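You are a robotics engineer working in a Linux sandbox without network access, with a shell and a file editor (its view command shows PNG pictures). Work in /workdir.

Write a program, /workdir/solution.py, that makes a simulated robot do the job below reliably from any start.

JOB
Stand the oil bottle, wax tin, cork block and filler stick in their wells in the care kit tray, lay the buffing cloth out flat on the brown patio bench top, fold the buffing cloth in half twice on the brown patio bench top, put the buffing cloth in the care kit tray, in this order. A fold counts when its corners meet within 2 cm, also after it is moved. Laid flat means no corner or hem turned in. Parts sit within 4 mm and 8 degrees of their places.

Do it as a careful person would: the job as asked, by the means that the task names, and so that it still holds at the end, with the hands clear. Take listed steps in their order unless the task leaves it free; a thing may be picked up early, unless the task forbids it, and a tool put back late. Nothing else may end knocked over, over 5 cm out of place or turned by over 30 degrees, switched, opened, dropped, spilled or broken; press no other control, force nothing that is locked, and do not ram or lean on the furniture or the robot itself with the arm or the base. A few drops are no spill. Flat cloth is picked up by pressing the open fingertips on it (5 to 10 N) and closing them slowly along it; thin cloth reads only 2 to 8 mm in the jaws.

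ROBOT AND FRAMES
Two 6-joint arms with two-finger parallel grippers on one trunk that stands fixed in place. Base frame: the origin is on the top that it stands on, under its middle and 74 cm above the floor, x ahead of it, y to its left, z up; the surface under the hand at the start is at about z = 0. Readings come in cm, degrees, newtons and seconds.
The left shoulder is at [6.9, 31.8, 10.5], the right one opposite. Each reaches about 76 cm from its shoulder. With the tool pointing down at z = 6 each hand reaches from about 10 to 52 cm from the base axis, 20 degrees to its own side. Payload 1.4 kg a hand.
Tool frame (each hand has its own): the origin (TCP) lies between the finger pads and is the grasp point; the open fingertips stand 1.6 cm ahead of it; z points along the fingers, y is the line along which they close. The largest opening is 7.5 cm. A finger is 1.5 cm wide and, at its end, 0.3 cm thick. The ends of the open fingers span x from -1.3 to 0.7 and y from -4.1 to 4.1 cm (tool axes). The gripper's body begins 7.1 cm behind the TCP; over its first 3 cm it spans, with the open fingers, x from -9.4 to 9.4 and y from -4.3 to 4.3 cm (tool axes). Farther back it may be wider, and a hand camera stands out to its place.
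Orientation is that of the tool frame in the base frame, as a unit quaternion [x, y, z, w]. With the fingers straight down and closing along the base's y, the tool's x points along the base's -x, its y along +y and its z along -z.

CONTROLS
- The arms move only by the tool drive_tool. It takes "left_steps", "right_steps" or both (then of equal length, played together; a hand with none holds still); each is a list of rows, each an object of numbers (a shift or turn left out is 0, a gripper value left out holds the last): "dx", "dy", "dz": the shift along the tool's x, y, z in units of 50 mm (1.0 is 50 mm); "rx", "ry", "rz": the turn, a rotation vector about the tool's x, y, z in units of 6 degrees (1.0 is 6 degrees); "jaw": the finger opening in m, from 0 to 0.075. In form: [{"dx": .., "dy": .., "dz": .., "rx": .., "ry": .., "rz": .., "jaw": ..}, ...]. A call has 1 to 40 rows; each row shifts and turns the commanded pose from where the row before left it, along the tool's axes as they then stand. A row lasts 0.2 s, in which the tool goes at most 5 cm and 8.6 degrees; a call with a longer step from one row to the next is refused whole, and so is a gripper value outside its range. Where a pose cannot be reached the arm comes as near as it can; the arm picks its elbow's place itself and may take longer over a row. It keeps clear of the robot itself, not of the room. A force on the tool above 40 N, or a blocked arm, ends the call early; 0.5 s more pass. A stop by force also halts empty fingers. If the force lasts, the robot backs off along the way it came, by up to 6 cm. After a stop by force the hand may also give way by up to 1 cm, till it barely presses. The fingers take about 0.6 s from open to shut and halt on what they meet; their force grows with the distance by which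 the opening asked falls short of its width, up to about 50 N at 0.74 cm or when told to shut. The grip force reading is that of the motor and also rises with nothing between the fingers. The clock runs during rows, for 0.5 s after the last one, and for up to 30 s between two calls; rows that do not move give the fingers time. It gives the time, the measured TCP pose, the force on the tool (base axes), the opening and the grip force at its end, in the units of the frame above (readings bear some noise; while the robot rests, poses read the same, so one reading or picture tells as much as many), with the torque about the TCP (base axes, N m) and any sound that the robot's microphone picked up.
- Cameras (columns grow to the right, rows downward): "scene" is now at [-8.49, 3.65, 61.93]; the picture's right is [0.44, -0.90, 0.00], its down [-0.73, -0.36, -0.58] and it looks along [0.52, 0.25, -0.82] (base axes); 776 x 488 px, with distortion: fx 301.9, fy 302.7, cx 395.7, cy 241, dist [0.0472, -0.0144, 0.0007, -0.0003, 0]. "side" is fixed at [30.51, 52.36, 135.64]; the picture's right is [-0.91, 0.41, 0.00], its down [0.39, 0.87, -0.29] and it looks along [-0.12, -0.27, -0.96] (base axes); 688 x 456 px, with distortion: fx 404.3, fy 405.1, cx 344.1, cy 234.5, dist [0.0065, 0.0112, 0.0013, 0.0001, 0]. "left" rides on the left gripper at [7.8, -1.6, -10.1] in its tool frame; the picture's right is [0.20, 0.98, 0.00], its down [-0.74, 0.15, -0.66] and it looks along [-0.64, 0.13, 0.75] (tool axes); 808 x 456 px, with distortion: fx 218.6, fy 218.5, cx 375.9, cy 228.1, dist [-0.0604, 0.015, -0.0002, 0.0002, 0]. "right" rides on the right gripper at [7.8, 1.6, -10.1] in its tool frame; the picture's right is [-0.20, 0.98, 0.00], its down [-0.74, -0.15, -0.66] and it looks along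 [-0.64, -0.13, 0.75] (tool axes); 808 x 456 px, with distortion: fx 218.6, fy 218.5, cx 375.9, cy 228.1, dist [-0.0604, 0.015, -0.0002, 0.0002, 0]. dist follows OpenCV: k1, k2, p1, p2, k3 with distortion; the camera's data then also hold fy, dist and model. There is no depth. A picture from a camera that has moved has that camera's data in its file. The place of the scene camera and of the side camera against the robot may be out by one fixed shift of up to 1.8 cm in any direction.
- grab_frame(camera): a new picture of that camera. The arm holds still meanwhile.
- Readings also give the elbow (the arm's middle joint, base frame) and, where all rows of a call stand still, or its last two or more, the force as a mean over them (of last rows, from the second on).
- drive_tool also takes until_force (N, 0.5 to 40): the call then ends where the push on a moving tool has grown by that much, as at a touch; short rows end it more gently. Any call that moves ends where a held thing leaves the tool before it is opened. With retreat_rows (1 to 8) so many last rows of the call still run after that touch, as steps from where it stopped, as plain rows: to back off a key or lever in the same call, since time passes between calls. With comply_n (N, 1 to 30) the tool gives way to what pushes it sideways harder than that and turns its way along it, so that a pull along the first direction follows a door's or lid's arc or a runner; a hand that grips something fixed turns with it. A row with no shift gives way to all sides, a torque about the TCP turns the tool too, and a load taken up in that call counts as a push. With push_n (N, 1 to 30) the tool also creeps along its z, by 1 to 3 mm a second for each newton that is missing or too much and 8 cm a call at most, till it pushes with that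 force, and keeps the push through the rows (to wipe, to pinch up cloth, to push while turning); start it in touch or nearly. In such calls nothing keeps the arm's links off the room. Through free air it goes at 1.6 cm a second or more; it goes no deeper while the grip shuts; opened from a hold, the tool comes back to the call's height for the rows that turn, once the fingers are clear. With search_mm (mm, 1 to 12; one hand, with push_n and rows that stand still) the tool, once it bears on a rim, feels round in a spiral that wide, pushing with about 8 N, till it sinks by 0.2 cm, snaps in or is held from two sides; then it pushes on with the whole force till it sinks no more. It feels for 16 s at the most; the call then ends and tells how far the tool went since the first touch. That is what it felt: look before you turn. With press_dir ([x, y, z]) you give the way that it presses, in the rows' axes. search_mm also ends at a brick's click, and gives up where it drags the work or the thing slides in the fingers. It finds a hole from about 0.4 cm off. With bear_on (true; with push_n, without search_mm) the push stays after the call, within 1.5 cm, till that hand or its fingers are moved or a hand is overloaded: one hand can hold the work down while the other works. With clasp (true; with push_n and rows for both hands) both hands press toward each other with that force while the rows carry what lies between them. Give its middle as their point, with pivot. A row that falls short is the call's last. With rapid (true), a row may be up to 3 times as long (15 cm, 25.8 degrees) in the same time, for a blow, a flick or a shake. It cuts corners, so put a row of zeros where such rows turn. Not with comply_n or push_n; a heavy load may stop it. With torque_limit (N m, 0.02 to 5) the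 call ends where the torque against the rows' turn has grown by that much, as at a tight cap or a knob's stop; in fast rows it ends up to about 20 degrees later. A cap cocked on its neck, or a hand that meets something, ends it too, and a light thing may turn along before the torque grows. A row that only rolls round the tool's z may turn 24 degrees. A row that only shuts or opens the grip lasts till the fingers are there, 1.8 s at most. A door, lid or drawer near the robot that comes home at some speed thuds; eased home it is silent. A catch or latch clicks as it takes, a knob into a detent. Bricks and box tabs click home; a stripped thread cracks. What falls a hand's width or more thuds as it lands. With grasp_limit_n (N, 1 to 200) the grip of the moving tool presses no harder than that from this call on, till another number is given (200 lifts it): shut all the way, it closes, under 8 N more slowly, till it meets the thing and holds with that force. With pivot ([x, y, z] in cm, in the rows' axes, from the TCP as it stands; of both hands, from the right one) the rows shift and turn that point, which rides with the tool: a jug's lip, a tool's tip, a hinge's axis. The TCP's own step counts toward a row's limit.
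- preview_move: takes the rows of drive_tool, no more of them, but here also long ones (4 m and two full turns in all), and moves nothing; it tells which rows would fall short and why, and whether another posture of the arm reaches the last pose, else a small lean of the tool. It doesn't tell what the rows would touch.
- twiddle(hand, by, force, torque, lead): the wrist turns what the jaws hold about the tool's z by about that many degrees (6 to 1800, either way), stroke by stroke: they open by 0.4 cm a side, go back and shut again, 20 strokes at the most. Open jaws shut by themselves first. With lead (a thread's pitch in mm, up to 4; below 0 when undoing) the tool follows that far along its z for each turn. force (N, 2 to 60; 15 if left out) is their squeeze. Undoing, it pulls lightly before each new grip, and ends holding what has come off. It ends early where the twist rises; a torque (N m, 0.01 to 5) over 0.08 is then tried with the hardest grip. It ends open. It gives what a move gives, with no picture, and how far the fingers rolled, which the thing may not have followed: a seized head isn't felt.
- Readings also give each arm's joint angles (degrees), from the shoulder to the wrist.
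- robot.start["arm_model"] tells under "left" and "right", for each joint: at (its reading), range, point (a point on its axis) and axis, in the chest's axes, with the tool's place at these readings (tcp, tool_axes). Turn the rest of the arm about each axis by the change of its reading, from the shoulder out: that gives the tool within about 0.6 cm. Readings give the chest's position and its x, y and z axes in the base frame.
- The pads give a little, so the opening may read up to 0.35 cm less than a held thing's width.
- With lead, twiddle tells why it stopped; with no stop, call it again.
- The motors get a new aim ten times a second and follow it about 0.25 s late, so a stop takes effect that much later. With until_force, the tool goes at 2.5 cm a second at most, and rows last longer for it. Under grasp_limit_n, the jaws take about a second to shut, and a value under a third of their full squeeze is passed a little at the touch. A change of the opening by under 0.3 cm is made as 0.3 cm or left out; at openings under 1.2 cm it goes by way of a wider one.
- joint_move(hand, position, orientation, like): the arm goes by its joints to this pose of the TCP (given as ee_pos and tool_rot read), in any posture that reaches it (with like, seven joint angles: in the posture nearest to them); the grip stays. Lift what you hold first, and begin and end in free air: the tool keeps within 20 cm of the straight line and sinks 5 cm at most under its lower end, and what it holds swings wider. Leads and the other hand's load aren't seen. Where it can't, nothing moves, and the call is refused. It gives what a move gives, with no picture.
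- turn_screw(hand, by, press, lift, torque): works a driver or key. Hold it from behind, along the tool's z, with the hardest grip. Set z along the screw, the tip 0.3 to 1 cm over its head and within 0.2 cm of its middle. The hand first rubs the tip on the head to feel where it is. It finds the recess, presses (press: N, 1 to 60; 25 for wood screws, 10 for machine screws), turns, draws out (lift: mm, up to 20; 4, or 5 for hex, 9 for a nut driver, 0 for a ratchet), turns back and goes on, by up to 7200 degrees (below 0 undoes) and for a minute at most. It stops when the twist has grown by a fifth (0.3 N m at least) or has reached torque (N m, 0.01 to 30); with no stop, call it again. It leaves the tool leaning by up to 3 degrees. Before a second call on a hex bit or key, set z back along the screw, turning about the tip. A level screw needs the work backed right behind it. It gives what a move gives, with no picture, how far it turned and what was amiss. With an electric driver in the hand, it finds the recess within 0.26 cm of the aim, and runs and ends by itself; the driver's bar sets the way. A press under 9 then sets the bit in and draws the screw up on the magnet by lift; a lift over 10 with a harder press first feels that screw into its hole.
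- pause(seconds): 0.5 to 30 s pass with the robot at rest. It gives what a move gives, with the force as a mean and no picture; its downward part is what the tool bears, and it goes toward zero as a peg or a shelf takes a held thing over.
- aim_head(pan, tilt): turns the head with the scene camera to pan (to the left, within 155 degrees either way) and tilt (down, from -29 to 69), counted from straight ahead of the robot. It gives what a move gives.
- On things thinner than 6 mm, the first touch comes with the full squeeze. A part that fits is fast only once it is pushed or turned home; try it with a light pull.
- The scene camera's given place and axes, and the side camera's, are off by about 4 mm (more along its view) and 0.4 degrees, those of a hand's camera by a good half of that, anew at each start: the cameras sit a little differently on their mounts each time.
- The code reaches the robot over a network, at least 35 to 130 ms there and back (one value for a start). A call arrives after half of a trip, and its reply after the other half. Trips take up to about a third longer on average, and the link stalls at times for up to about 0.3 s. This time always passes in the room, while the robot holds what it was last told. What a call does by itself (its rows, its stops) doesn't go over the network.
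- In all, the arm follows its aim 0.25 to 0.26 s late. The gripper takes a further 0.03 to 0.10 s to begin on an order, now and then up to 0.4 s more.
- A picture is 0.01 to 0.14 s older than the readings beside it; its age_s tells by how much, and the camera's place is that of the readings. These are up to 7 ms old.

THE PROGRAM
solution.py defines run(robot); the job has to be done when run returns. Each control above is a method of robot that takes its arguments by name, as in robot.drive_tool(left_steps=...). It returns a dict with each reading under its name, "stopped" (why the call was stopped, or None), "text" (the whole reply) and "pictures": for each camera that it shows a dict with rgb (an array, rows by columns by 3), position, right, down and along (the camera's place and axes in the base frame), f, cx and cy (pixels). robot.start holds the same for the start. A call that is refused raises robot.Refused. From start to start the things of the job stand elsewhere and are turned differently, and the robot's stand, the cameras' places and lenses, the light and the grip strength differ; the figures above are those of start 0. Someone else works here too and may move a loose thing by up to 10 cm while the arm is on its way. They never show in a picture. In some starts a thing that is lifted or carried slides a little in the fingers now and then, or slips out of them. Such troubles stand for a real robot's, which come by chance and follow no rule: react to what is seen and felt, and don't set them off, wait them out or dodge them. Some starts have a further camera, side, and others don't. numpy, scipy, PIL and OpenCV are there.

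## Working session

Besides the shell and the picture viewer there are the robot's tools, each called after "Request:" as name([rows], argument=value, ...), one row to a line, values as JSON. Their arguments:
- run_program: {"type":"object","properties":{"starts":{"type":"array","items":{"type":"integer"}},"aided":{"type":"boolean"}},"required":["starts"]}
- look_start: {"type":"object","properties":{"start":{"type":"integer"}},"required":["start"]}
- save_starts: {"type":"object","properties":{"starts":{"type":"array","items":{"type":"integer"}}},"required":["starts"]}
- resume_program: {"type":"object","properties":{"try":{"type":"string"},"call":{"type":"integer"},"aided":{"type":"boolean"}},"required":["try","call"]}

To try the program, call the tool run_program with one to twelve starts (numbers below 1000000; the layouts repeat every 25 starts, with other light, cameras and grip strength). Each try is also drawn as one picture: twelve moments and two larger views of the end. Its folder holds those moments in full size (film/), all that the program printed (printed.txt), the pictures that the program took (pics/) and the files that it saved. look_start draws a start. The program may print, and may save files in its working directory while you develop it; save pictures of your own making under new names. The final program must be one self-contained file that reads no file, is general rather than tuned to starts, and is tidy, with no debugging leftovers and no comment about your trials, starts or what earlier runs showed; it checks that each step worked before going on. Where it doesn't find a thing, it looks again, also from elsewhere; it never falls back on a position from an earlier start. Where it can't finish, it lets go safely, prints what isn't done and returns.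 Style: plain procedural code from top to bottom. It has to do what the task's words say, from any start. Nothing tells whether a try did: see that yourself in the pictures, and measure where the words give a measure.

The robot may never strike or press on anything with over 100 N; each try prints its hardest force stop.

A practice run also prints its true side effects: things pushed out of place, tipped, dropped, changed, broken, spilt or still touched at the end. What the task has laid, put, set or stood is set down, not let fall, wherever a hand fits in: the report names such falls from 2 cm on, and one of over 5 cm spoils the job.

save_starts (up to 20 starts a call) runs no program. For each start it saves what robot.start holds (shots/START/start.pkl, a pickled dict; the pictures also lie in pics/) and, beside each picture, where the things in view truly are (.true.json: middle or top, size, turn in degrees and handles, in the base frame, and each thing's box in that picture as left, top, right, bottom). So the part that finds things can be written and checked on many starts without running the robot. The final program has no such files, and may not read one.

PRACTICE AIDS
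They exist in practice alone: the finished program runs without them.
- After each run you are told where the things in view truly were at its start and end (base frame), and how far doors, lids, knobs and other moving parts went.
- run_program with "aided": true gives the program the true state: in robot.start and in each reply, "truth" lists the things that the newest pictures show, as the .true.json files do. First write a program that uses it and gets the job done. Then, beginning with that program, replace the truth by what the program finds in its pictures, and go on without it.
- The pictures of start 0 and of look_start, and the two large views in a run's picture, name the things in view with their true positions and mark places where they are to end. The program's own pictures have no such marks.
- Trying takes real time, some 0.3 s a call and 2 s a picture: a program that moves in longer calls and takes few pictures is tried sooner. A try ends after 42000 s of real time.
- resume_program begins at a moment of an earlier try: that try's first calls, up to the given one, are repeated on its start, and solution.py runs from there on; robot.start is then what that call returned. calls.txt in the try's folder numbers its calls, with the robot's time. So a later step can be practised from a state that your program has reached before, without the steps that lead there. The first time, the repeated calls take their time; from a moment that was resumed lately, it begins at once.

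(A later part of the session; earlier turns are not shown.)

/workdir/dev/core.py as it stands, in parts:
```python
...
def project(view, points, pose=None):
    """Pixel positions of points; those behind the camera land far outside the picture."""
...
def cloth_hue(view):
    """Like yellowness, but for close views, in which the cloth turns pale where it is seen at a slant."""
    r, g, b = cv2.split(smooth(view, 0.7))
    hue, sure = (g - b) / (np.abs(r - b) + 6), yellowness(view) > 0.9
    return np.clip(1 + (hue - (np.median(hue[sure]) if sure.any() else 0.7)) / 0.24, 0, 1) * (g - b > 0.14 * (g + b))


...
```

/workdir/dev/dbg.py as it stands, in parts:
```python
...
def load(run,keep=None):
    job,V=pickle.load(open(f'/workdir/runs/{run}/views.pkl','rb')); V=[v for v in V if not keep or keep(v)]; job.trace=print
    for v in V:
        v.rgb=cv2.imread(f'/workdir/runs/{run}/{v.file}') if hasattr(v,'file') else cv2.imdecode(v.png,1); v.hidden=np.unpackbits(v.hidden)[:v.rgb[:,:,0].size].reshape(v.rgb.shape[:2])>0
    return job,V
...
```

View /workdir/dev/m1.png

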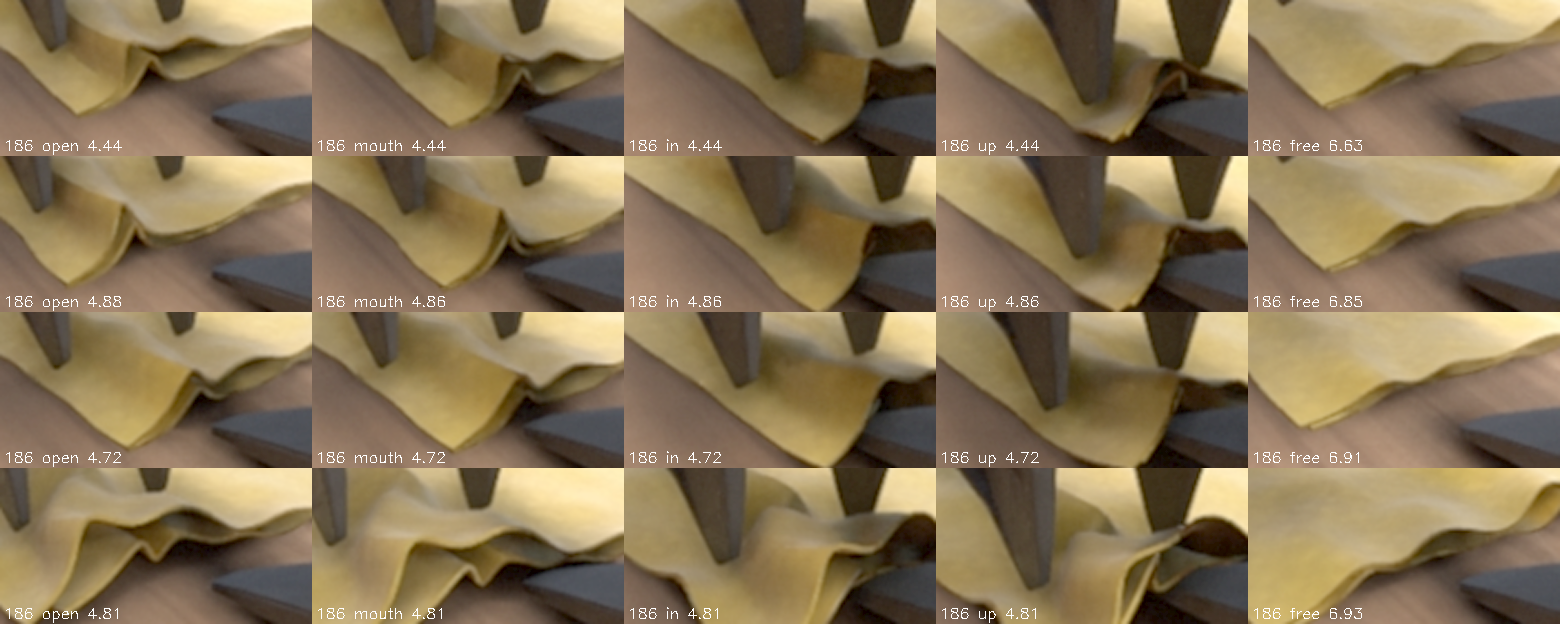

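```bash
cd /workdir/dev; cp -r src src_bak_186; cat src/20_hand.py src/50_looking.py; grep -n "^def " src/10_geometry.py src/30_tray.py src/6*.py | cut -d: -f1,3-; cat build.py; tail -n 14 ../runs/184*/log.txt | cut -c1-200
```

```text
# --------------------------------------------------------------------------- the hand's shape


def box_corners(xs, ys, zs):
    return np.array([(x, y, z) for x in xs for y in ys for z in zs], float)


def finger_corners(side, opening):
    """The corners of a finger in the tool's frame: four at its tip, then four at its root."""
    inner = side * opening / 2
    return np.r_[box_corners((-1.2, 0.6), (inner, inner + side * 0.35), (1.6,)),
                 box_corners((-6.2, 1.8), (inner, inner + side * 2.1), (-6.6,))]


def hide_hand(view, mount, opening):
    """Mark the pixels that show the camera's own gripper."""
    body = box_corners((-9.4, 1.2), (-6.0, 6.0), (-7.1, -9.0))
    mask = np.zeros(view.hidden.shape, np.uint8)
    for corners in (finger_corners(1, opening), finger_corners(-1, opening), body):
        cv2.fillConvexPoly(mask, cv2.convexHull(project(view, corners, mount).astype(np.int32)), 1)
    view.hidden = cv2.dilate(mask, np.ones((17, 17))) > 0
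    view.hidden[int(project(view, body, mount)[:, 1].min()) + 40:] = True


def hand_points(job, hand, opening):
    """Points all over the fingers, what they hold, the gripper's body and its camera, in the tool's frame."""
    points = [job.load[hand], box_corners(np.linspace(-9.4, 1.2, 7), np.linspace(-4.8, 4.8, 7), (-7.1, -10.0, -13.0)),
              box_corners((-8.0, -4.4, -0.8), (-3.5, 0.0, 3.5), (-16.0, -19.0)),
              job.mount[hand][0] + box_corners(*[(-1.7, 0.0, 1.7)] * 3)]
    for side in (-1, 1):
        tip, root = finger_corners(side, opening).reshape(2, 4, 3)
        for share in np.linspace(0, 1, 8):
            level = tip + (root - tip) * share
            points += [level, (level[:2] + level[2:]) / 2]
    return np.concatenate(points)


def distance_to(thing, points):
    """How far points are from a thing: a cylinder or a box, with its pose at the middle of its foot."""
    local = (points - thing.pose[0]) @ thing.pose[1]
    if len(thing.size) == 1:
        beyond = np.stack([np.linalg.norm(local[..., :2], axis=-1) - thing.size[0],
                           np.abs(local[..., 2] - thing.height / 2) - thing.height / 2], -1)
    else:
        beyond = np.abs(local) - (*thing.size, thing.height)
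    return np.linalg.norm(np.maximum(beyond, 0), axis=-1) + np.minimum(beyond.max(-1), 0)


def obstacles(job):
    """The camera's pole, the arms' feet, the tray's walls and the parts as far as they are known, these with a berth."""
    things = [SimpleNamespace(pose=(at_height(centre, 0), np.eye(3)), size=(radius,), height=height) for centre, radius, height in (
        ((0, 0), 2.5, 70.0), ((0, 0), 5.0, 14.0), (ARM_BASE["left"], 7.4, 17.0), (ARM_BASE["right"], 7.4, 17.0))]
    things += [SimpleNamespace(pose=compose(job.tray, (at_height(centre, 0), np.eye(3))), size=half, height=TRAY_HEIGHT)
               for centre, half in TRAY_WALLS if job.tray]
    return things + [SimpleNamespace(pose=job.places[part.name], size=np.add(part.size, 0.4), height=part.height + 0.5)
                     for part in PARTS if part.name in job.places]


def wrist_motor(q, pose):
    """The middle of the motor that stands out from the wrist."""
    return place_points(pose, -TOOL_OFFSET) + rot_z(q[0]) @ rot_y(sum(q[1:4])) @ (5.6, 0, -0.9)


def clearance(job, hand, poses, opening):
    """The least distance between the hand and the things around, for each of these poses."""
    points = hand_points(job, hand, opening)
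    may_touch = (points[:, 2] > -3) & (np.arange(len(points)) >= len(job.load[hand]))
    points = np.array([place_points(pose, points) for pose in poses])
    joints = [inverse(hand, pose) for pose in poses]
    motors = np.array([pose[0] + 30 * UP if q is None else wrist_motor(q, pose) for q, pose in zip(joints, poses)])
    return np.min([points[:, ~may_touch, 2].min(1)] + [np.minimum(distance_to(thing, points).min(1), distance_to(thing, motors) - 3.4)
                                                       for thing in obstacles(job)], axis=0)


def arm_gap(job, q):
    """The room between the two arms at these joint angles, each taken as a string of balls."""
    radii, clouds = np.r_[[5.0] * 7, 7.0, 6.5, 5.5, [4.5] * 3, 3.7, 4.2, 4.2, 4.0, 3.7, 2.6, 2.2], []
    for hand in HANDS:
        elbow, wrist, pose = chain(hand, q[hand])
        gripper = [(-4.4, 0, -16.6), (-4.4, 0, -12.1), (-4.4, 0, -8.1), (-2, 0, -4.1), (0, 0, 0), job.mount[hand][0]]
        clouds.append(np.r_[np.linspace(ARM_BASE[hand] + SHOULDER_OUT * rot_z(q[hand][0])[:, 0], elbow, 7),
                            np.linspace(elbow, wrist, 7)[1:], [wrist_motor(q[hand], pose)], place_points(pose, gripper)])
    return (np.linalg.norm(clouds[0][:, None] - clouds[1], axis=-1) - radii[:, None] - radii).min()
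# --------------------------------------------------------------------------- looking and calibrating


def look(job, camera):
    """A new picture, with its camera's pose corrected by the calibration."""
    view = make_view(job.robot.grab_frame(camera=camera)["pictures"][camera])
    if camera in HANDS:
        q = inverse(camera, compose(view.given, invert(job.mount[camera])))
        view.q = job.q[camera] = job.q[camera] if q is None else q
        view.pose = camera_pose(job, camera, view.q)
        hide_hand(view, job.mount[camera], width(job, camera))
    else:
        view.pose = view.given[0] + job.scene_error[:3], view.given[1] @ rot(job.scene_error[3:])
    return view


def look_towards(job, point):
    """A picture of the scene camera with the head turned to a point."""
    offset = at_height(point, 0) - job.head
    aim = np.array([heading(offset), min(65.0, math.degrees(math.atan2(-offset[2], norm(offset[:2]))))])
    if norm(aim - job.reading["head pan, tilt"]) > 4:
        note(job, job.robot.aim_head(pan=float(aim[0]), tilt=float(aim[1])))
    return look(job, "scene")


def calibrate_scene(job, view):
    """Correct the scene camera's pose by a view of it that has been fitted to the tray."""
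    job.scene_error = np.r_[view.pose[0] - view.given[0], rotvec(view.given[1].T @ view.pose[1])]


def calibrate_arm(job, hand, match=None):
    """Fit the arm's errors to all its camera's sightings of the tray, this match being the newest."""
    if match:
        keep = slice(None, None, 1 + len(match.points) // 70)
        lens = SimpleNamespace(focal=match.view.focal, centre=match.view.centre, dist=match.view.dist)
        job.sightings[hand].append((lens, match.view.q, place_points(job.tray, match.points[keep]),
                                    match.pixels[keep], match.across[keep]))
    home = np.array([0.0, 26.0, -16.0, -10.0, 0.0, 0.0])

    def misfit(errors):
        drift = true_pose(job, hand, home, errors)[0] - forward(hand, home)[0]
        return np.concatenate([errors / ERROR_SPREAD, drift / job.drift_spread] + [
            ((project(lens, points, camera_pose(job, hand, q, errors)) - pixels) * across).sum(1) / 1.2
            for lens, q, points, pixels, across in job.sightings[hand]])

    job.errors[hand] = least_squares(misfit, job.errors[hand], loss="soft_l1", f_scale=2, max_nfev=12).x
    return true_pose(job, hand, home)[0] - forward(hand, home)[0]


def sight_tray(job, hand):
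    """Take a picture with a hand's camera and, if it shows the tray well, learn from it."""
    view = look(job, hand)
    expected = view.pose
    if not job.sightings[hand]:
        aim_at_rack(view, job.tray, 45, range(-9, 10, 3))
    match = fit_to_tray(view, job.tray)
    if match and len(match.points) > 150:
        calibrate_arm(job, hand, match)
    else:
        view.pose, match = expected, None
    return view, match


def calibrate(job):
    """Find the tray, and learn from views of it how far the arms' and cameras' readings are out."""
    for point in ((38, 8), (35, -25), (30, 40), (38, 8)):
        view = look_towards(job, point)
        job.tray = spot_tray(view)
        if job.tray:
            break
    else:
        raise Trouble("the tray isn't in sight")
    for hand in HANDS:
        for offset, pitch, side, roll in CALIBRATION_VIEWS[hand]:
            point = job.tray[0] + offset
            pose = point, rot_z(bearing(hand, point)) @ rot_y(-pitch) @ rot_x(side) @ rot_z(roll) @ DOWN
            if reachable(job, hand, pose):
                travel(job, {hand: pose})
                note(job, job.robot.pause(seconds=0.5))
                sight_tray(job, hand)
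        park(job, [hand])
        if len(job.sightings[hand]) < 3:
            raise Trouble(f"the {hand} hand's camera doesn't find the tray")
        if hand == "left":
            shift = at_height(calibrate_arm(job, hand), 0)
            job.tray, job.drift_spread = (job.tray[0] - shift, job.tray[1]), 0.25
            job.sightings[hand] = [(lens, q, points - shift, *rest) for lens, q, points, *rest in job.sightings[hand]]
            job.errors[hand][6:9] -= shift
            view.pose = view.pose[0] - shift, view.pose[1]
            fit_to_tray(view, job.tray, (0.4, 0.5), (4, 3, 2))
            calibrate_scene(job, view)


def begin(robot):
    """The job's state, as the start gives it."""
    start = robot.start
    job = SimpleNamespace(
        robot=robot, q={}, command={hand: read_pose(start, hand) for hand in HANDS}, tray=None, places={}, failed_spots=[],
        head=np.array(start["pictures"]["scene"]["position"], float), scene_error=np.zeros(6), drift_spread=3.0,
        errors={hand: np.zeros(15) for hand in HANDS}, sightings={hand: [] for hand in HANDS},
        aim=dict.fromkeys(HANDS, np.zeros(3)), on_cloth=False, berth=1.2,
        load=dict.fromkeys(HANDS, np.zeros((0, 3))),
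        mount={hand: compose(invert(read_pose(start, hand)), given_pose(start["pictures"][hand])) for hand in HANDS})
    note(job, start)
    return job


def rise_clear(job):
    """Take both hands straight up, then to their rests."""
    routes = {}
    for hand in HANDS:
        position, axes = tool(job, hand)
        routes[hand] = [within_reach(job, hand, (position + rise * UP, axes)) for rise in (2, 5, 8, 12)]
    glide(job, routes)
    follow(job, joint_paths(job, {hand: [rest_pose(job, hand)] for hand in HANDS}))
src/10_geometry.py:def rot(vector):
src/10_geometry.py:def rotvec(matrix):
src/10_geometry.py:def rot_x(angle):
src/10_geometry.py:def rot_y(angle):
src/10_geometry.py:def rot_z(angle):
src/10_geometry.py:def attitude(yaw, pitch=0.0):
src/10_geometry.py:def norm(vector):
src/10_geometry.py:def unit(vector):
src/10_geometry.py:def heading(vector):
src/10_geometry.py:def direction(angle):
src/10_geometry.py:def wrap(angle, period=360.0):
src/10_geometry.py:def at_height(point, z):
src/10_geometry.py:def compose(a, b):
src/10_geometry.py:def invert(pose):
src/10_geometry.py:def nudge(pose, change):
src/10_geometry.py:def blend(a, b, share):
src/10_geometry.py:def place_points(pose, points):
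src/10_geometry.py:def grid_points(xs, ys, cell, z=0.0):
src/10_geometry.py:def tip_pose(point, axes):
src/10_geometry.py:def tip_of(pose):
src/10_geometry.py:def chain(hand, q):
src/10_geometry.py:def forward(hand, q):
src/10_geometry.py:def inverse(hand, pose):
src/10_geometry.py:def true_pose(job, hand, q, errors=None):
src/10_geometry.py:def camera_pose(job, hand, q, errors=None):
src/10_geometry.py:def joint_low(height):
src/10_geometry.py:def joints_for(job, hand, pose, margin=2.5):
src/10_geometry.py:def given_pose(picture):
src/10_geometry.py:def make_view(picture):
src/10_geometry.py:def project(view, points, pose=None):
src/10_geometry.py:def rays(view, pixels):
src/10_geometry.py:def on_plane(view, pixels, z):
src/10_geometry.py:def sample(image, pixels, outside=0.0):
src/10_geometry.py:def visible(view, pixels):
src/10_geometry.py:def smooth(view, sigma):
src/10_geometry.py:def find_edges(view, image, points, tangents, normals, signs, reach):
src/30_tray.py:def outline(size, centre=(0.0, 0.0), spacing=0.45):
src/30_tray.py:def inside(size, centre, points, margin=0.0):
src/30_tray.py:def in_wells(points, margin):
src/30_tray.py:def tray_edges(eye):
src/30_tray.py:def greenness(view):
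src/30_tray.py:def looks_green(points, eye):
src/30_tray.py:def aim_at_rack(view, tray, reach, twists=(0,)):
src/30_tray.py:def fit_view(view, image, edges, spread, reaches):
src/30_tray.py:def fit_to_tray(view, tray, spread=(1.0, 2.0), reaches=(10, 7, 5, 3, 2)):
src/30_tray.py:def spot_tray(view):
src/30_tray.py:def tray_in_view(match, tray):
src/60_part_sight.py:def band_normals(part, band, normals):
src/60_part_sight.py:def part_surface(part):
src/60_part_sight.py:def part_edges(part, eye):
src/60_part_sight.py:def log_colours(view, sigma):
src/60_part_sight.py:def bench_colours(job, view):
src/60_part_sight.py:def ground_level(job, points):
src/60_part_sight.py:def in_sight(job, view, points):
src/60_part_sight.py:def likeness(job, view, image, part, origins, axes, stride):
src/60_part_sight.py:def fit_part(job, view, part, pose, frame, spread):
src/60_part_sight.py:def part_hull(part):
src/60_part_sight.py:def hide_part(view, part, pose):
src/60_part_sight.py:def lying_pose(part, middle, yaw):
src/60_part_sight.py:def spot_part(job, view, part, lying=False):
src/62_parts.py:def seat_pose(job, part):
src/62_parts.py:def is_seated(job, part):
src/62_parts.py:def above(pose, height):
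src/62_parts.py:def backed_off(pose, distance):
src/62_parts.py:def grip_pose(part, place, spin, pitch):
src/62_parts.py:def way_out(part, pitch):
src/62_parts.py:def best_grip(job, hand, part, place, side, pitch, slack):
src/62_parts.py:def plan_move(job, part, place, goals):
src/62_parts.py:def free_spots(job):
src/62_parts.py:def plan_part(job, part):
src/64_stand.py:def lift(job, hand, height):
src/64_stand.py:def refit(job, view, part, place, shift, tilt, turn):
src/64_stand.py:def pick(job, part, plan):
src/64_stand.py:def see_held(job, hand, part, grip):
src/64_stand.py:def see_seat(job, hand, part, grip):
src/64_stand.py:def release(job, plan):
src/64_stand.py:def tool_over(part, goal, grip, axes):
src/64_stand.py:def set_down(job, part, plan, grip):
src/64_stand.py:def lower(job, hand, pose):
src/64_stand.py:def insert(job, part, plan, grip):
src/64_stand.py:def follow_tray(job, view):
src/64_stand.py:def find_part(job, view, part):
src/64_stand.py:def survey(job, needed):
src/64_stand.py:def let_go_safely(job, plan):
src/64_stand.py:def stand_in_well(job, part):
import glob,sys
src='\n\n'.join(open(f).read().rstrip('\n')+'\n' for f in sorted(glob.glob('/workdir/dev/src/*.py')))
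open('/workdir/dev/core.py','w').write(src)
if 'final' in sys.argv: open('/workdir/solution.py','w').write(src)
lpress   B [ 56.  -28.5   0.3] rel [-0.5  0.4  0.1] [-34.8   0.6   1.2] [-32.8   1.1   0.3] MAX 34.8 | held-tip [-3.4 -1.7 -0.7] [-1.5 -1.2 -1.6] z 2.2 w [4.08, 0.18] 
STOPPED drive_tool stopped in row 3 (left hand): the held thing left the tool; the commanded pose is now the measured one
lshut    B [ 55.3 -27.4   0.2] rel [-0.7  0.3  0.1] [-34.2  -0.4   1.4] [-32.8  -0.1   0.5] MAX 34.2 | held-tip [-3.5 -1.6 -0.6] [-2.1 -1.2 -1.5] z 2.2 w [0.46, 0.18] 
top      B [ 55.2 -27.4   0.2] rel [-0.6  0.3  0.1] [-22.7   0.3  11.8] [-31.4   8.4  -0.1] MAX 32.5 | held-tip [-2.9 -0.7  1.5] [-11.6   7.4 -10.4] z 10.5 w [0.16, 0.18] 
  corner left [ 55.69 -10.56] [np.float64(0.63), np.float64(0.69)] [13, 13, 13, 13]
  corner right [ 54.65 -28.33] [np.float64(-1.04), np.float64(0.54)] [13, 13, 13, 13]
near     B [ 55.2 -27.4   0.2] rel [-0.6  0.3  0.1] [-8.9  1.5  9.1] [-22.1  12.4  -0.1] MAX 25.3 | held-tip [-1.8  0.6  3.1] [-15.   11.4  -6.1] z 6.2 w [0.16, 0.18] 
placed   B [ 55.4 -27.5   0.2] rel [-0.6  0.3  0.1] [-2.3  1.5  5.4] [-19.3  12.6   2. ] MAX 23.2 | held-tip [2.2 1.1 3.7] [-14.8  12.2   0.3] z 1.9 w [0.16, 0.18] 
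axes [[0.79, 0.45, 0.4], [0.59, -0.45, -0.66], [-0.12, 0.77, -0.63]]
swept    B [ 55.3 -27.6   0.2] rel [-0.5  0.3  0.1] [-0.9  0.7  4. ] [-18.7  13.1   2. ] MAX 23.0 | held-tip [3.5 0.2 2.3] [-14.3  12.7   0.3] z 1.9 w [1.57, 0.18] 
opened   B [ 55.3 -27.6   0.2] rel [-0.5  0.3  0.1] [-0.6 -0.   2.9] [-18.8  13.1   2. ] MAX 23.0 | held-tip [ 3.9 -0.5  1.2] [-14.3  12.6   0.3] z 1.9 w [1.57, 1.38] 
end      B [ 55.3 -27.6   0.1] rel [-0.5  0.3  0.2] [-0.2 -0.5  0.2] [-18.8  13.1   2.1] MAX 23.2 | held-tip [ 4.7  4.9 -6.9] [-14.   18.5  -5. ] z 7.2 w [1.57, 1.38] 
@2 fold call 84 t 789 open 0.27 cover 0.28 sides [16.8 18.3 18.9 19.5] gaps [0.4 0.6 0.7 1.4] pairs [ 0.6  0.6  0.9 22.5 23.1 23.2] w [1.57, 1.38]
   C [[55.1, -28.1, 0.3], [54.8, -27.3, 0.3], [55.3, -27.6, 0.1], [36.8, -14.0, 2.2]]
```

```bash
cd /workdir/dev; cat two.py zm.py; grep -A14 "^def follow_tray" src/64_stand.py; grep -A8 "^def ground_level" src/60_part_sight.py; tail -n 22 ../runs/182*/log.txt | cut -c1-180; python3 - <<'E'
import glob
from dbg import *
out=[]
for r,tags in (('182',('shut','top','placed','end')),('184',('shut','top','placed','end'))):
    job,V=load(os.path.basename(glob.glob(f'../runs/{r}*')[0]),lambda v:v.cam=='right' and v.tag in tags)
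    out+=[cv2.resize(np.rot90(v.rgb[0:330,130:630,::-1]),None,fx=1.15,fy=1.15) for v in V]
cv2.imwrite('m1.png',np.vstack([np.hstack(out[:4]),np.hstack(out[4:])]))
E
```

```text
"""two.py RUN righttags lefttags"""
import sys,os,cv2,numpy as np
r=sys.argv[1]; out=[]
for tags,cam,box in ((sys.argv[2],'right','220,50,500,290'),(sys.argv[3],'left','240,60,520,300')):
    if tags=='-': continue
    cv2.imwrite("m1.png",np.zeros((8,8,3),np.uint8)); os.system(f'python3 zm.py {r} {tags} {cam} {box} 1.15 5 >/dev/null'); a=cv2.imread('m1.png'); out.append(np.pad(a,((0,0),(0,1610-a.shape[1]),(0,0))))
cv2.imwrite('m1.png',np.vstack(out))
os.system(f"grep -v '^   C\\|^  press\\|^angle\\|^@0\\|^@1' ../runs/{r}*/log.txt | sed 's/np.float64//g; s/  */ /g' | cut -c1-190")
"""zm.py runs tags cam x0,y0,x1,y1 zoom cols: zoomed, brightened crops"""
from show import *
ims=[];lab=[]; tags=sys.argv[2].split(','); cam=sys.argv[3]; x0,y0,x1,y1=eval(sys.argv[4]); Z=float(sys.argv[5])
for d in sorted(sum([glob.glob(f'/workdir/runs/{r}*') for r in sys.argv[1].split(',')],[])):
    run=d.split('/')[-1]; job,V=load(run,lambda v:v.cam==cam and v.tag and any(v.tag.startswith(t) for t in tags))
    for v in V:
        im=cv2.resize(((v.rgb[y0:y1,x0:x1,::-1]/255.)**.6*255).astype(np.uint8),None,fx=Z,fy=Z,interpolation=cv2.INTER_CUBIC)
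        ims.append(im); lab.append(run+' '+v.tag)
mont(ims,int(sys.argv[6]),1,'/workdir/dev/m1.png',lab)
def follow_tray(job, view):
    """Keep track of the tray, should it have been moved."""
    for part in PARTS:
        if part.name in job.places:
            hide_part(view, part, job.places[part.name])
    seen_from = view.pose
    match = fit_to_tray(view, job.tray, (0.5, 0.5), (6, 4, 3, 2))
    view.pose = seen_from
    tray = tray_in_view(match, job.tray) if match else spot_tray(view)
    view.hidden[:] = False
    if not tray:
        raise Trouble("the tray isn't in sight")
    job.trace("tray", tray[0] - job.tray[0])
    for part in PARTS:
        if part.name in job.places and is_seated(job, part):
def ground_level(job, points):
    """The height of what lies under points: the bench, the tray's floor, its rack or its walls."""
    local = place_points(invert(job.tray), points)
    return np.select([inside(BAY_HALF, BAY_CENTRE, local), inside(RACK_HALF, RACK_CENTRE, local), inside(TRAY_HALF, (0, 0), local)],
                     [TRAY_FLOOR, RACK_TOP, TRAY_HEIGHT], 0.0)


def in_sight(job, view, points):
    """Which points show in a picture, hidden neither by the hand nor by the tray."""
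in       B [ 56.3 -28.5   0.3] rel [-0.6  0.4  0.1] [-34.2   0.3   0.3] [-33.9   0.3   0.2] MAX 34.2 | held-tip [-2.4 -1.6 -2.1] [-2.1 -1.6 -2.2] z 2.7 w [4.84, 4.54] 
    deep [-0.04  2.01  0.17] [2.8, -4.3, -2.3]
deep     B [ 56.3 -28.5   0.3] rel [-0.6  0.4  0.1] [-34.2   0.4   0.7] [-33.4   0.4   0.7] MAX 34.2 | held-tip [-2.5 -2.7 -1.9] [-1.7 -2.7 -1.9] z 2.9 w [4.84, 4.54] 
shut     B [ 55.7 -28.9   0.2] rel [-0.5  0.4  0.1] [-34.1   2.1   2.2] [-32.9   1.3   1.6] MAX 34.2 | held-tip [-3.2 -0.5  0.5] [-2.  -1.3 -0.1] z 1.9 w [4.84, 0.23] 
    shut [0.29 2.05 1.16] [-1.9, 4.9, -0.2]
free     B [ 55.7 -28.9   0.2] rel [-0.6  0.4  0.1] [-34.3   1.9   2.2] [-33.    1.3   1.9] MAX 34.4 | held-tip [-3.3 -0.8  0.4] [-2.  -1.3  0.1] z 2.0 w [4.81, 0.23] 
  corner left [ 21.66 -10.79] [np.float64(-1.27), np.float64(0.92)] [13, 6, 13, 6]
  press {'left': 12.0} (array([-0.1,  0.1,  0.6]), [2.0, -2.5, 18.2])
lpress   B [ 55.7 -28.9   0.2] rel [-0.6  0.4  0.1] [-34.3   1.9   2.3] [-33.    1.2   1.9] MAX 34.4 | held-tip [-3.4 -0.7  0.5] [-2.  -1.4  0.1] z 2.0 w [3.7, 0.23] 
STOPPED drive_tool stopped in row 3 (left hand): the held thing left the tool; the commanded pose is now the measured one
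lshut    B [ 55.2 -27.9   0.2] rel [-0.5  0.4  0.1] [-33.7   0.9   2.4] [-32.3   0.2   1.8] MAX 33.8 | held-tip [-3.3 -0.7  0.6] [-1.9 -1.4 -0. ] z 2.0 w [0.42, 0.23] 
top      B [ 54.3 -28.2   0.2] rel [-0.5  0.4  0.1] [-20.3   2.2  16. ] [-21.    1.5  15.1] MAX 25.9 | held-tip [-0.1  0.3  3.8] [-0.7 -0.5  2.9] z 12.4 w [0.16, 0.23] 
  corner left [ 51.02 -11.6 ] [np.float64(0.0), np.float64(-0.72)] [0, 13, 0, 13]
  corner right [ 50.69 -29.3 ] [np.float64(-0.0), np.float64(0.37)] [0, 13, 0, 13]
near     B [ 54.3 -28.2   0.2] rel [-0.5  0.4  0.1] [-6.4  2.4  9.4] [-8.1  2.2  9.8] MAX 12.9 | held-tip [2.9 0.6 2.4] [1.2 0.4 2.8] z 7.2 w [0.16, 0.23] 
placed   B [ 54.8 -28.1   0.2] rel [-0.6  0.3  0.1] [-3.5  0.3  3.1] [-5.1  0.4  4.1] MAX 6.6 | held-tip [3.4 0.4 1.4] [1.8 0.6 2.4] z 1.9 w [0.16, 0.23] 
axes [[0.85, 0.4, 0.34], [0.51, -0.46, -0.72], [-0.13, 0.79, -0.6]]
swept    B [ 54.9 -28.2   0.2] rel [-0.6  0.4  0.1] [-3.6  0.3  3. ] [-5.3  0.5  4.1] MAX 6.7 | held-tip [3.3 0.4 1.3] [1.6 0.7 2.4] z 1.9 w [1.56, 0.23] 
opened   B [ 54.9 -28.2   0.2] rel [-0.6  0.4  0.1] [-3.4 -0.   2. ] [-4.7 -0.1  2.9] MAX 5.5 | held-tip [3.6 0.2 0.3] [2.3 0.1 1.2] z 1.9 w [1.56, 1.43] 
end      B [ 54.9 -28.2   0.2] rel [-0.5  0.4  0.1] [-3.1 -0.3  0.5] [-4.1 -0.6  0.8] MAX 4.2 | held-tip [ 4.3  5.7 -6.8] [ 3.3  5.4 -6.5] z 7.5 w [1.56, 1.43] 
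@2 fold call 84 t 789 open 0.28 cover 0.29 sides [18.7 18.7 20.  17.9] gaps [0.3 0.5 0.8 0.5] pairs [0.6 1.1 2.7 3.1 3.8 4.2] w [1.56, 1.43]
   C [[51.8, -28.4, 0.7], [54.4, -27.8, 0.3], [54.9, -28.2, 0.2], [50.8, -28.7, 1.0]]
```

View /workdir/dev/m1.png

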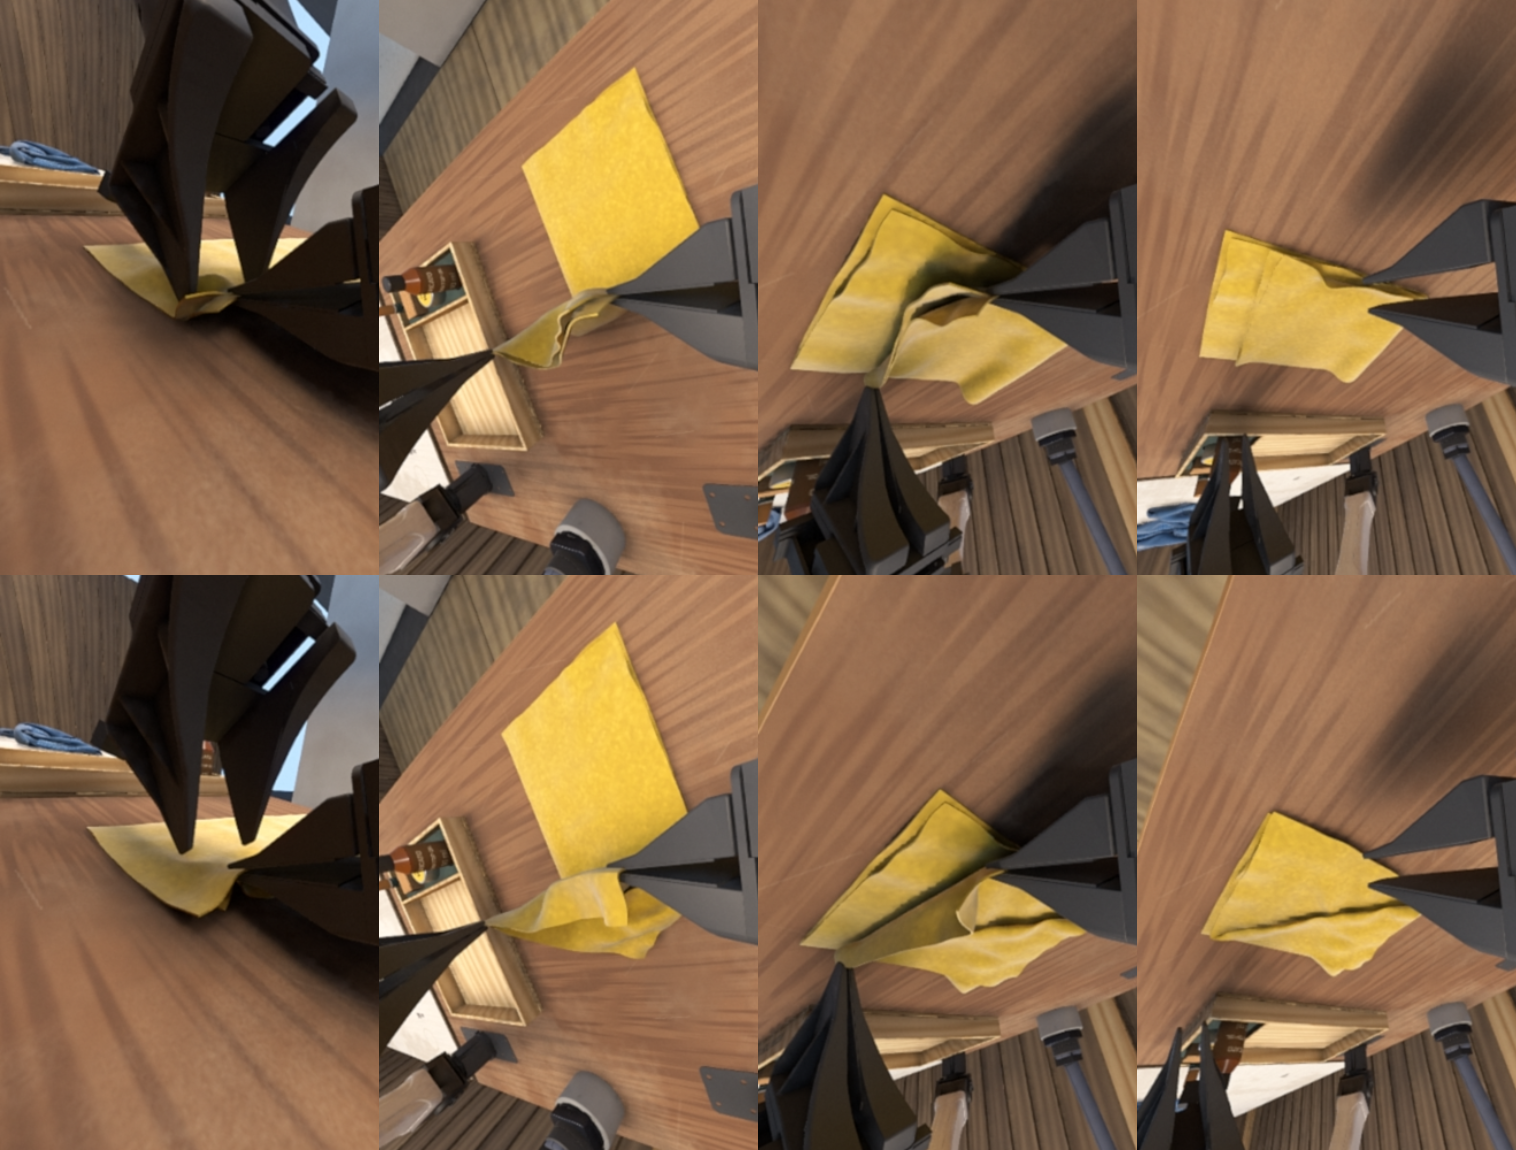

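```bash
cd /workdir/dev; cat sum2.py; python3 sum2.py 153 | cut -c1-900; cat fake.py; sed -n 1,30p t134.py
```

```text
import sys,glob,re
for f in sorted(glob.glob(f'/workdir/runs/{sys.argv[1]}*/log.txt')):
    L=open(f).read().splitlines(); out=[]
    for l in L:
        if l.startswith('DONE filler'): out.append('parts@'+l.split()[3])
        elif l.startswith('@'):
            w=l.split(); name=w[1]
            if name in('flat','turned','moved'):
                s=('' if name=='flat' else name)+w[7]
                m=re.search(r'gaps \[(.*?)\] shear (\S+)',l)
                if m and float(w[7])>.9: g=[float(x) for x in m[1].split()]; s+=f'(g{g.index(max(g))}={max(g)},s{m[2]})'
                out.append(s)
            elif name in('fold','squared','stow'):
                p=[float(x) for x in re.search(r'pairs \[(.*?)\]',l)[1].split()]
                out.append(f'{name.upper()}[{w[3]}]'+(f'{p[0]}/{p[1]}' if p[5]>25 else f'{p[5]}'))
        elif l.startswith('lay '): out.append('OUT' if 'True' in l else 'IN')
        elif l.startswith('turn'): out.append(l.replace(' ','_').upper())
        elif l.startswith('TROUBLE') or l.startswith('Stopped'): out.append('!<'+re.sub(r'stopped in row \d+ ','',l[8:])[:48]+'>')
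        elif 'Error' in l: out.append(l)
    print('==',f.split('/')[-2],' '.join(out))
== 153_start161 parts@326.6 0.21 0.26 OUT 0.37 IN 0.92(g1=26.0,s6.4) OUT 0.87 IN !<the fingers don't get hold of the cloth> 0.88 IN 0.82 !<(right hand): the held thing left the tool; the > 0.2 IN 0.68 OUT 0.82 IN 0.98(g0=0.9,s0.4) FOLD[515]0.1/1.0 FOLD[523]0.2/0.9 FOLD[565]1.8 SQUARED[587]1.8 SQUARED[607]2.7 STOW[622]2.1 STOW[630]1.9 STOW[638]1.9 STOW[647]1.9 STOW[656]1.9 STOW[668]1.0
== 153_start162 parts@319.7 0.21 0.31 IN 0.51 OUT 0.51 IN 0.46 OUT 0.9 IN 0.93(g3=0.8,s-0.4) OUT 0.92(g3=1.3,s-0.3) IN 0.98(g1=2.2,s1.8) 0.88 OUT 0.9 TURN_TUCK turned0.79 IN 0.74 OUT 0.82 IN 0.98(g1=1.6,s0.5) 0.91(g1=0.8,s-2.8) !<the left hand can't get down at [44.  -4.5]> 0.91(g1=0.8,s-2.8) !<the left hand can't get down at [44.  -4.5]> 0.91(g1=0.8,s-2.8) !<the left hand can't get down at [44.  -4.5]> 0.91(g1=0.8,s-2.7) !<the left hand can't get down at [44.  -4.5]> 0.91(g1=0.8,s-2.7) OUT 0.91(g1=17.5,s0.4) IN 0.86     if name=='flat' and job.reading['time']>LIMIT[0]: log(s); raise KeyError('time') KeyError: 'time'
== 153_start163 parts@268.4 0.2 0.24 OUT 0.5 IN 0.99(g3=0.7,s0.2) FOLD[272]0.4/1.6 FOLD[280]0.4/1.6 FOLD[323]3.3 SQUARED[347]3.2 SQUARED[367]3.1 STOW[382]3.2 STOW[395]3.3 STOW[408]3.5 STOW[420]3.6 STOW[432]3.6 !<the fingers don't get hold of the folded cloth> STOW[443]3.6 !<the fingers don't get hold of the folded cloth> STOW[456]3.6
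== 153_start164 parts@290.5 0.21 0.33 OUT 0.39 OUT !<the right hand can't reach [ 55.1 -27.6   4. ]> 0.39 OUT !<the fingers don't get hold of the cloth> 0.43 IN 0.96(g1=3.5,s2.9) TURN_TUCK turned0.8 IN 0.97(g1=3.0,s2.6) TURN_TUCK turned0.92(g0=3.3,s-3.2) IN 0.99(g0=1.0,s-0.4) 1.0(g0=1.0,s-0.3) FOLD[401]0.7/1.2 FOLD[409]0.7/1.3 !<(left hand): the held thing left the tool; the c> 0.46 IN !<(left hand): the force on the tool passed its li> 0.47 IN 0.47 OUT 0.4 TURN_ROUND 0.41 IN 0.96(g2=1.3,s-1.2) 0.97(g2=1.2,s-0.5) 0.97(g2=1.2,s-0.4) FOLD[584]0.5/1.4 FOLD[592]0.4/1.3 !<the cloth isn't held by its middle> 0.32     if name=='flat' and job.reading['time']>LIMIT[0]: log(s); raise KeyError('time') KeyError: 'time'
== 153_start165 parts@262.2 0.23 0.32 OUT 0.67 IN 0.9 0.9 0.91(g3=1.3,s0.0) 0.91(g3=1.2,s0.2) 0.9 0.91(g3=1.3,s-0.1) IN 0.89 OUT 0.95(g3=2.6,s-1.3) 0.98(g2=1.9,s-2.4) 0.99(g2=1.3,s-1.7) TURN_TUCK turned0.76 IN 0.9 OUT 0.86 IN 0.9 0.9 0.9 0.9 0.9 0.9 OUT !<left hand out of reach, approached as far as the> 0.88 0.85 OUT 0.86 IN 0.86 OUT !<(left hand): the held thing left the tool; the c> 0.17 0.14     if name=='flat' and job.reading['time']>LIMIT[0]: log(s); raise KeyError('time') KeyError: 'time'
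== 153_start166 parts@262.9 0.23 0.35 OUT 0.78 IN 0.97(g1=1.8,s2.4) 0.91(g1=2.0,s-1.5) 0.9 TURN_TUCK turned0.83 IN 0.99(g2=1.0,s0.3) FOLD[326]0.8/1.4 FOLD[334]0.7/1.3 FOLD[373]3.9 SQUARED[398]3.1 SQUARED[422]3.3 STOW[437]3.3 STOW[449]2.7 STOW[461]3.0 !<the fingers don't get hold of the folded cloth> STOW[472]3.0 !<the fingers don't get hold of the folded cloth> STOW[485]3.0 STOW[497]2.9 !<left hand out of reach, approached as far as the> !<the tray isn't in sight> !< the tray isn't in sight. Not done: put the clot>
== 153_start167 parts@261.0 0.25 0.23 OUT 0.59 IN 0.77 IN 0.71 OUT 0.95(g0=1.8,s-1.7) 0.97(g0=2.1,s-1.0) 0.96(g0=1.7,s0.2) IN 0.98(g0=0.8,s-0.7) 0.99(g0=0.7,s-0.6) 0.99(g0=0.8,s-0.6) 0.99(g0=0.8,s-0.6) FOLD[399]0.5/1.3 FOLD[407]0.4/1.3 !<the cloth isn't held by its middle> 0.32 IN 0.55 OUT 0.72 OUT 0.8 IN 0.9 OUT 0.94(g0=0.8,s-2.1) 0.96(g0=0.8,s-1.7) 0.97(g1=0.9,s-1.6) 0.97(g0=0.8,s-1.5) 0.97(g0=0.8,s-1.4)     if name=='flat' and job.reading['time']>LIMIT[0]: log(s); raise KeyError('time') KeyError: 'time'
== 153_start168 parts@288.3 0.21 0.32 IN !<the fingers don't get hold of the cloth> 0.32 OUT 0.44 IN 0.71 OUT 0.97(g1=0.6,s-0.6) 0.97(g0=0.6,s-0.5) 0.97(g1=0.6,s-0.2) FOLD[357]0.4/0.4 FOLD[365]0.4/0.4 FOLD[408]5.5 !<the fold has come out askew> 0.27 OUT 0.34 IN 0.35 OUT 0.69 IN 0.79 OUT 0.93(g2=1.0,s-1.8) 0.97(g2=0.7,s-0.2) !<the cloth isn't held by its middle> 0.65 OUT 0.96(g0=2.5,s-2.4) 0.93(g0=1.0,s1.3)     if name=='flat' and job.reading['time']>LIMIT[0]: log(s); raise KeyError('time') KeyError: 'time'
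== 153_start169 parts@296.7 0.22 0.33 OUT 0.39 IN 0.94(g1=22.6,s3.2) OUT 0.88 IN 0.93(g1=25.9,s5.5) OUT 0.88 IN 0.96(g1=0.7,s0.7) FOLD[371]1.7/3.2 FOLD[379]1.6/3.2 FOLD[387]1.6/3.2 !<the fingers don't get hold of the cloth's middle> 0.42 IN 0.51 OUT 0.95(g1=0.8,s-0.7) 0.95(g1=0.8,s-0.4) 0.95(g1=0.8,s-0.1) 0.95(g2=0.9,s-0.1) 0.96(g2=0.9,s-0.0) FOLD[529]0.3/0.5 FOLD[537]0.2/0.5 FOLD[578]0.8 SQUARED[599]0.8 SQUARED[617]1.0 STOW[632]0.8 STOW[641]0.8 STOW[650]0.8 STOW[662]4.3 !<the tray isn't in sight> !<the tray isn't in sight> STOW[682]6.5 !< the tray isn't in sight. Not done: put the clot>
== 153_start170 parts@223.7 0.2 0.29 IN 0.47 OUT 0.82 IN 0.96(g1=3.1,s2.2) TURN_TUCK turned0.84 IN 0.99(g3=1.0,s0.1) FOLD[300]0.4/0.5 FOLD[308]0.4/0.5 !<the fingers don't get hold of the cloth's middle> 0.42 IN 0.51 OUT 0.44 IN 0.87 OUT 0.97(g1=3.5,s1.6) TURN_TUCK turned0.88 IN 0.97(g1=3.1,s1.6) TURN_TUCK turned0.85 IN 0.88 OUT 0.95(g0=1.2,s0.3) FOLD[539]0.6/8.6 FOLD[547]0.6/8.6 !<the cloth isn't held by its middle> 0.33 IN 0.5     if name=='flat' and job.reading['time']>LIMIT[0]: log(s); raise KeyError('time') KeyError: 'time'
== 153_start171 !<the wax tin isn't where it was> parts@336.7 0.24 0.41 OUT 0.52 IN 0.9 OUT !<(left hand): the force on the tool passed its li> 0.9 OUT 0.94(g1=4.8,s2.6) TURN_TUCK turned0.72 IN 0.95(g1=1.6,s-0.7) 0.97(g1=1.0,s-1.7) 0.97(g2=0.8,s-0.7) 0.97(g2=0.8,s-0.5) 0.97(g2=0.8,s-0.4) 0.96(g2=0.8,s-0.3) OUT 0.97(g0=0.6,s-1.0) 0.98(g2=0.6,s-0.2) FOLD[448]0.2/0.6 FOLD[456]0.2/0.7 FOLD[501]2.8 SQUARED[525]2.7 SQUARED[545]2.7 STOW[560]2.7 STOW[572]2.5 STOW[584]2.9 STOW[596]3.1 STOW[609]3.1 STOW[622]4.0 STOW[634]4.0 !< it doesn't stay in the bay. Not done: put the c>
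== 153_start172 parts@272.5 0.21 0.42 OUT 0.45 IN 0.97(g2=0.8,s0.9) 0.98(g2=0.8,s0.7) FOLD[283]0.8/11.2 FOLD[291]0.9/11.6 FOLD[332]2.5 SQUARED[355]2.5 SQUARED[372]2.5 STOW[387]2.4 STOW[400]5.4 STOW[412]5.4 STOW[425]5.3 !<the fingers don't get hold of the folded cloth> STOW[436]5.3 !<the fingers don't get hold of the folded cloth> STOW[447]5.2 !<the fingers don't get hold of the folded cloth> STOW[458]5.2 !<the fingers don't get hold of the folded cloth> !< the fingers don't get hold of the folded cloth.>
"""kinematic stand-in for the robot"""
from dbg import *
class Fake:
    def __init__(s,job):
        s.cmd={h:forward(h,job.q[h]) for h in HANDS}; s.q={h:job.q[h].copy() for h in HANDS}; s.w={h:4. for h in HANDS}; s.t=0; s.calls=0; s.rows=[]; s.pics=[SimpleNamespace(cam='scene')]; s.job=job; s.worst={}
        job.command=dict(s.cmd); job.robot=s; note(job,s.read())
    def read(s):
        r={'text':'','time':s.t,'stopped':None,'head pan, tilt':np.zeros(2)}
        for h,side in zip(HANDS,(-1,1)):
            q=s.q[h]; r[h+'_joint angles']=[side*q[0],q[1],0,q[2]+90,q[3]+90,90-side*q[4],-side*q[5]]; r[h+'_width']=s.w[h]; r[h+'_force']=[0,0,0]
            r[h+'_ee_pos']=forward(h,q)[0]; r[h+'_tool_rot']=Rotation.from_matrix(forward(h,q)[1]).as_quat()
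        return r
    def pause(s,seconds): s.t+=seconds; return s.read()
    def drive_tool(s,left_steps=None,right_steps=None,**k):
        n=len(left_steps or right_steps); s.calls+=1; s.t+=.5+.2*n; rows=[]
        for i in range(n):
            for h,st in zip(HANDS,(left_steps,right_steps)):
                if st:
                    w=st[i]; s.cmd[h]=compose(s.cmd[h],(5*np.array([w.get(k,0) for k in('dx','dy','dz')]),rot(6*np.array([w.get(k,0) for k in('rx','ry','rz')]))))
                    if 'jaw' in w: s.w[h]=max(.24,100*w['jaw'])
            for h in HANDS:
                c=inverse(h,s.cmd[h])
                if c is None: print('BEYOND',h,s.cmd[h][0])
                else: s.q[h]=c-np.clip(c-s.q[h],-FRICTION_LAG,FRICTION_LAG)
            q=s.q; P={h:true_pose(s.job,h,q[h]) for h in HANDS}
            rows.append(np.r_[tip_of(P['left']),tip_of(P['right']),arm_gap(s.job,q),[clearance(s.job,h,[P[h]],s.w[h])[0] for h in HANDS],[math.degrees(math.acos(min(1,-P[h][1][2,2]))) for h in HANDS]])
        s.rows.append(np.array(rows)); return s.read()
def shape_of(poly,cell=.2):
    ground=grid_points((-25,75),(-75,100),cell,.2); mask=np.zeros(ground.shape[:2],np.uint8)
    cv2.fillPoly(mask,[np.round((np.array(poly)-ground[0,0,:2])/cell).astype(np.int32)[:,::-1]],1)
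    contour=cv2.findContours(mask,cv2.RETR_EXTERNAL,cv2.CHAIN_APPROX_NONE)[0][0]; points=ground[mask>0][:,:2]
    return SimpleNamespace(outline=ground[contour[:,0,1],contour[:,0,0],:2],points=points,middle=points.mean(0),cover=len(points)*(cell/35)**2,cell=cell,origin=ground[0,0,:2],level=.2,depth=cv2.distanceTransform(mask,cv2.DIST_L2,5)*cell)
def fake_job(run='033_start3'):
    job=pickle.load(open(f'/workdir/runs/{run}/job_parts.pkl','rb')); job.failed_spots=[]; job.trace=print; job.hook=lambda *a:None; Fake(job); return job
core.stretch=lambda job:hands_apart(job)
core.aim_by_cloth=lambda *a:None; core.cloth_reach=lambda *a:[17.5,17.5]
import dbg; dbg.log=print
from dbg import *
import glob,x_n5
for r in (170,171,172,173,175,176,177,178,180):
    run=os.path.basename(glob.glob(f'../runs/{r}_*')[0]); job,V=load(run,lambda v:v.cam=='right' and v.tag in('pressed','gathered'))
    for v in V[:5]:
        job.q=v.arms; job.reading=v.reading; t=x_n5.lower_tip(job); t[2]=0; X,n=direction(15),direction(105)
        p,s=x_n5.opening_in(v,t,X,n); print(r,v.tag,round((p-t)[:2]@X,2),round((p-t)[:2]@n,2),round(s,2))
```

```bash
cd /workdir/dev; python3 - <<'E'
import glob
from dbg import *
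out=[]
for r in ('184',):
    job,V=load(os.path.basename(glob.glob(f'../runs/{r}*')[0]),lambda v:v.tag=='corner')
    for v in V:
        a=v.rgb[:,:,::-1].copy(); y=(cloth_hue(v)>.5).astype(np.uint8)
        cv2.drawContours(a,cv2.findContours(y,cv2.RETR_LIST,cv2.CHAIN_APPROX_NONE)[0],-1,(255,0,0),1); cv2.drawContours(a,cv2.findContours(v.hidden.astype(np.uint8),cv2.RETR_LIST,cv2.CHAIN_APPROX_NONE)[0],-1,(0,255,0),1)
        for c in v.truth['buffing cloth']['own_corners']: cv2.circle(a,tuple(project(v,np.array(c,float)).astype(int).tolist()),2,(0,0,255),-1)
        out.append(cv2.resize(a[0:330,130:630],None,fx=1.4,fy=1.4))
cv2.imwrite('m1.png',np.vstack([np.hstack(out[:2]),np.hstack(out[2:4])]))
E
```

```text
(no output)
```

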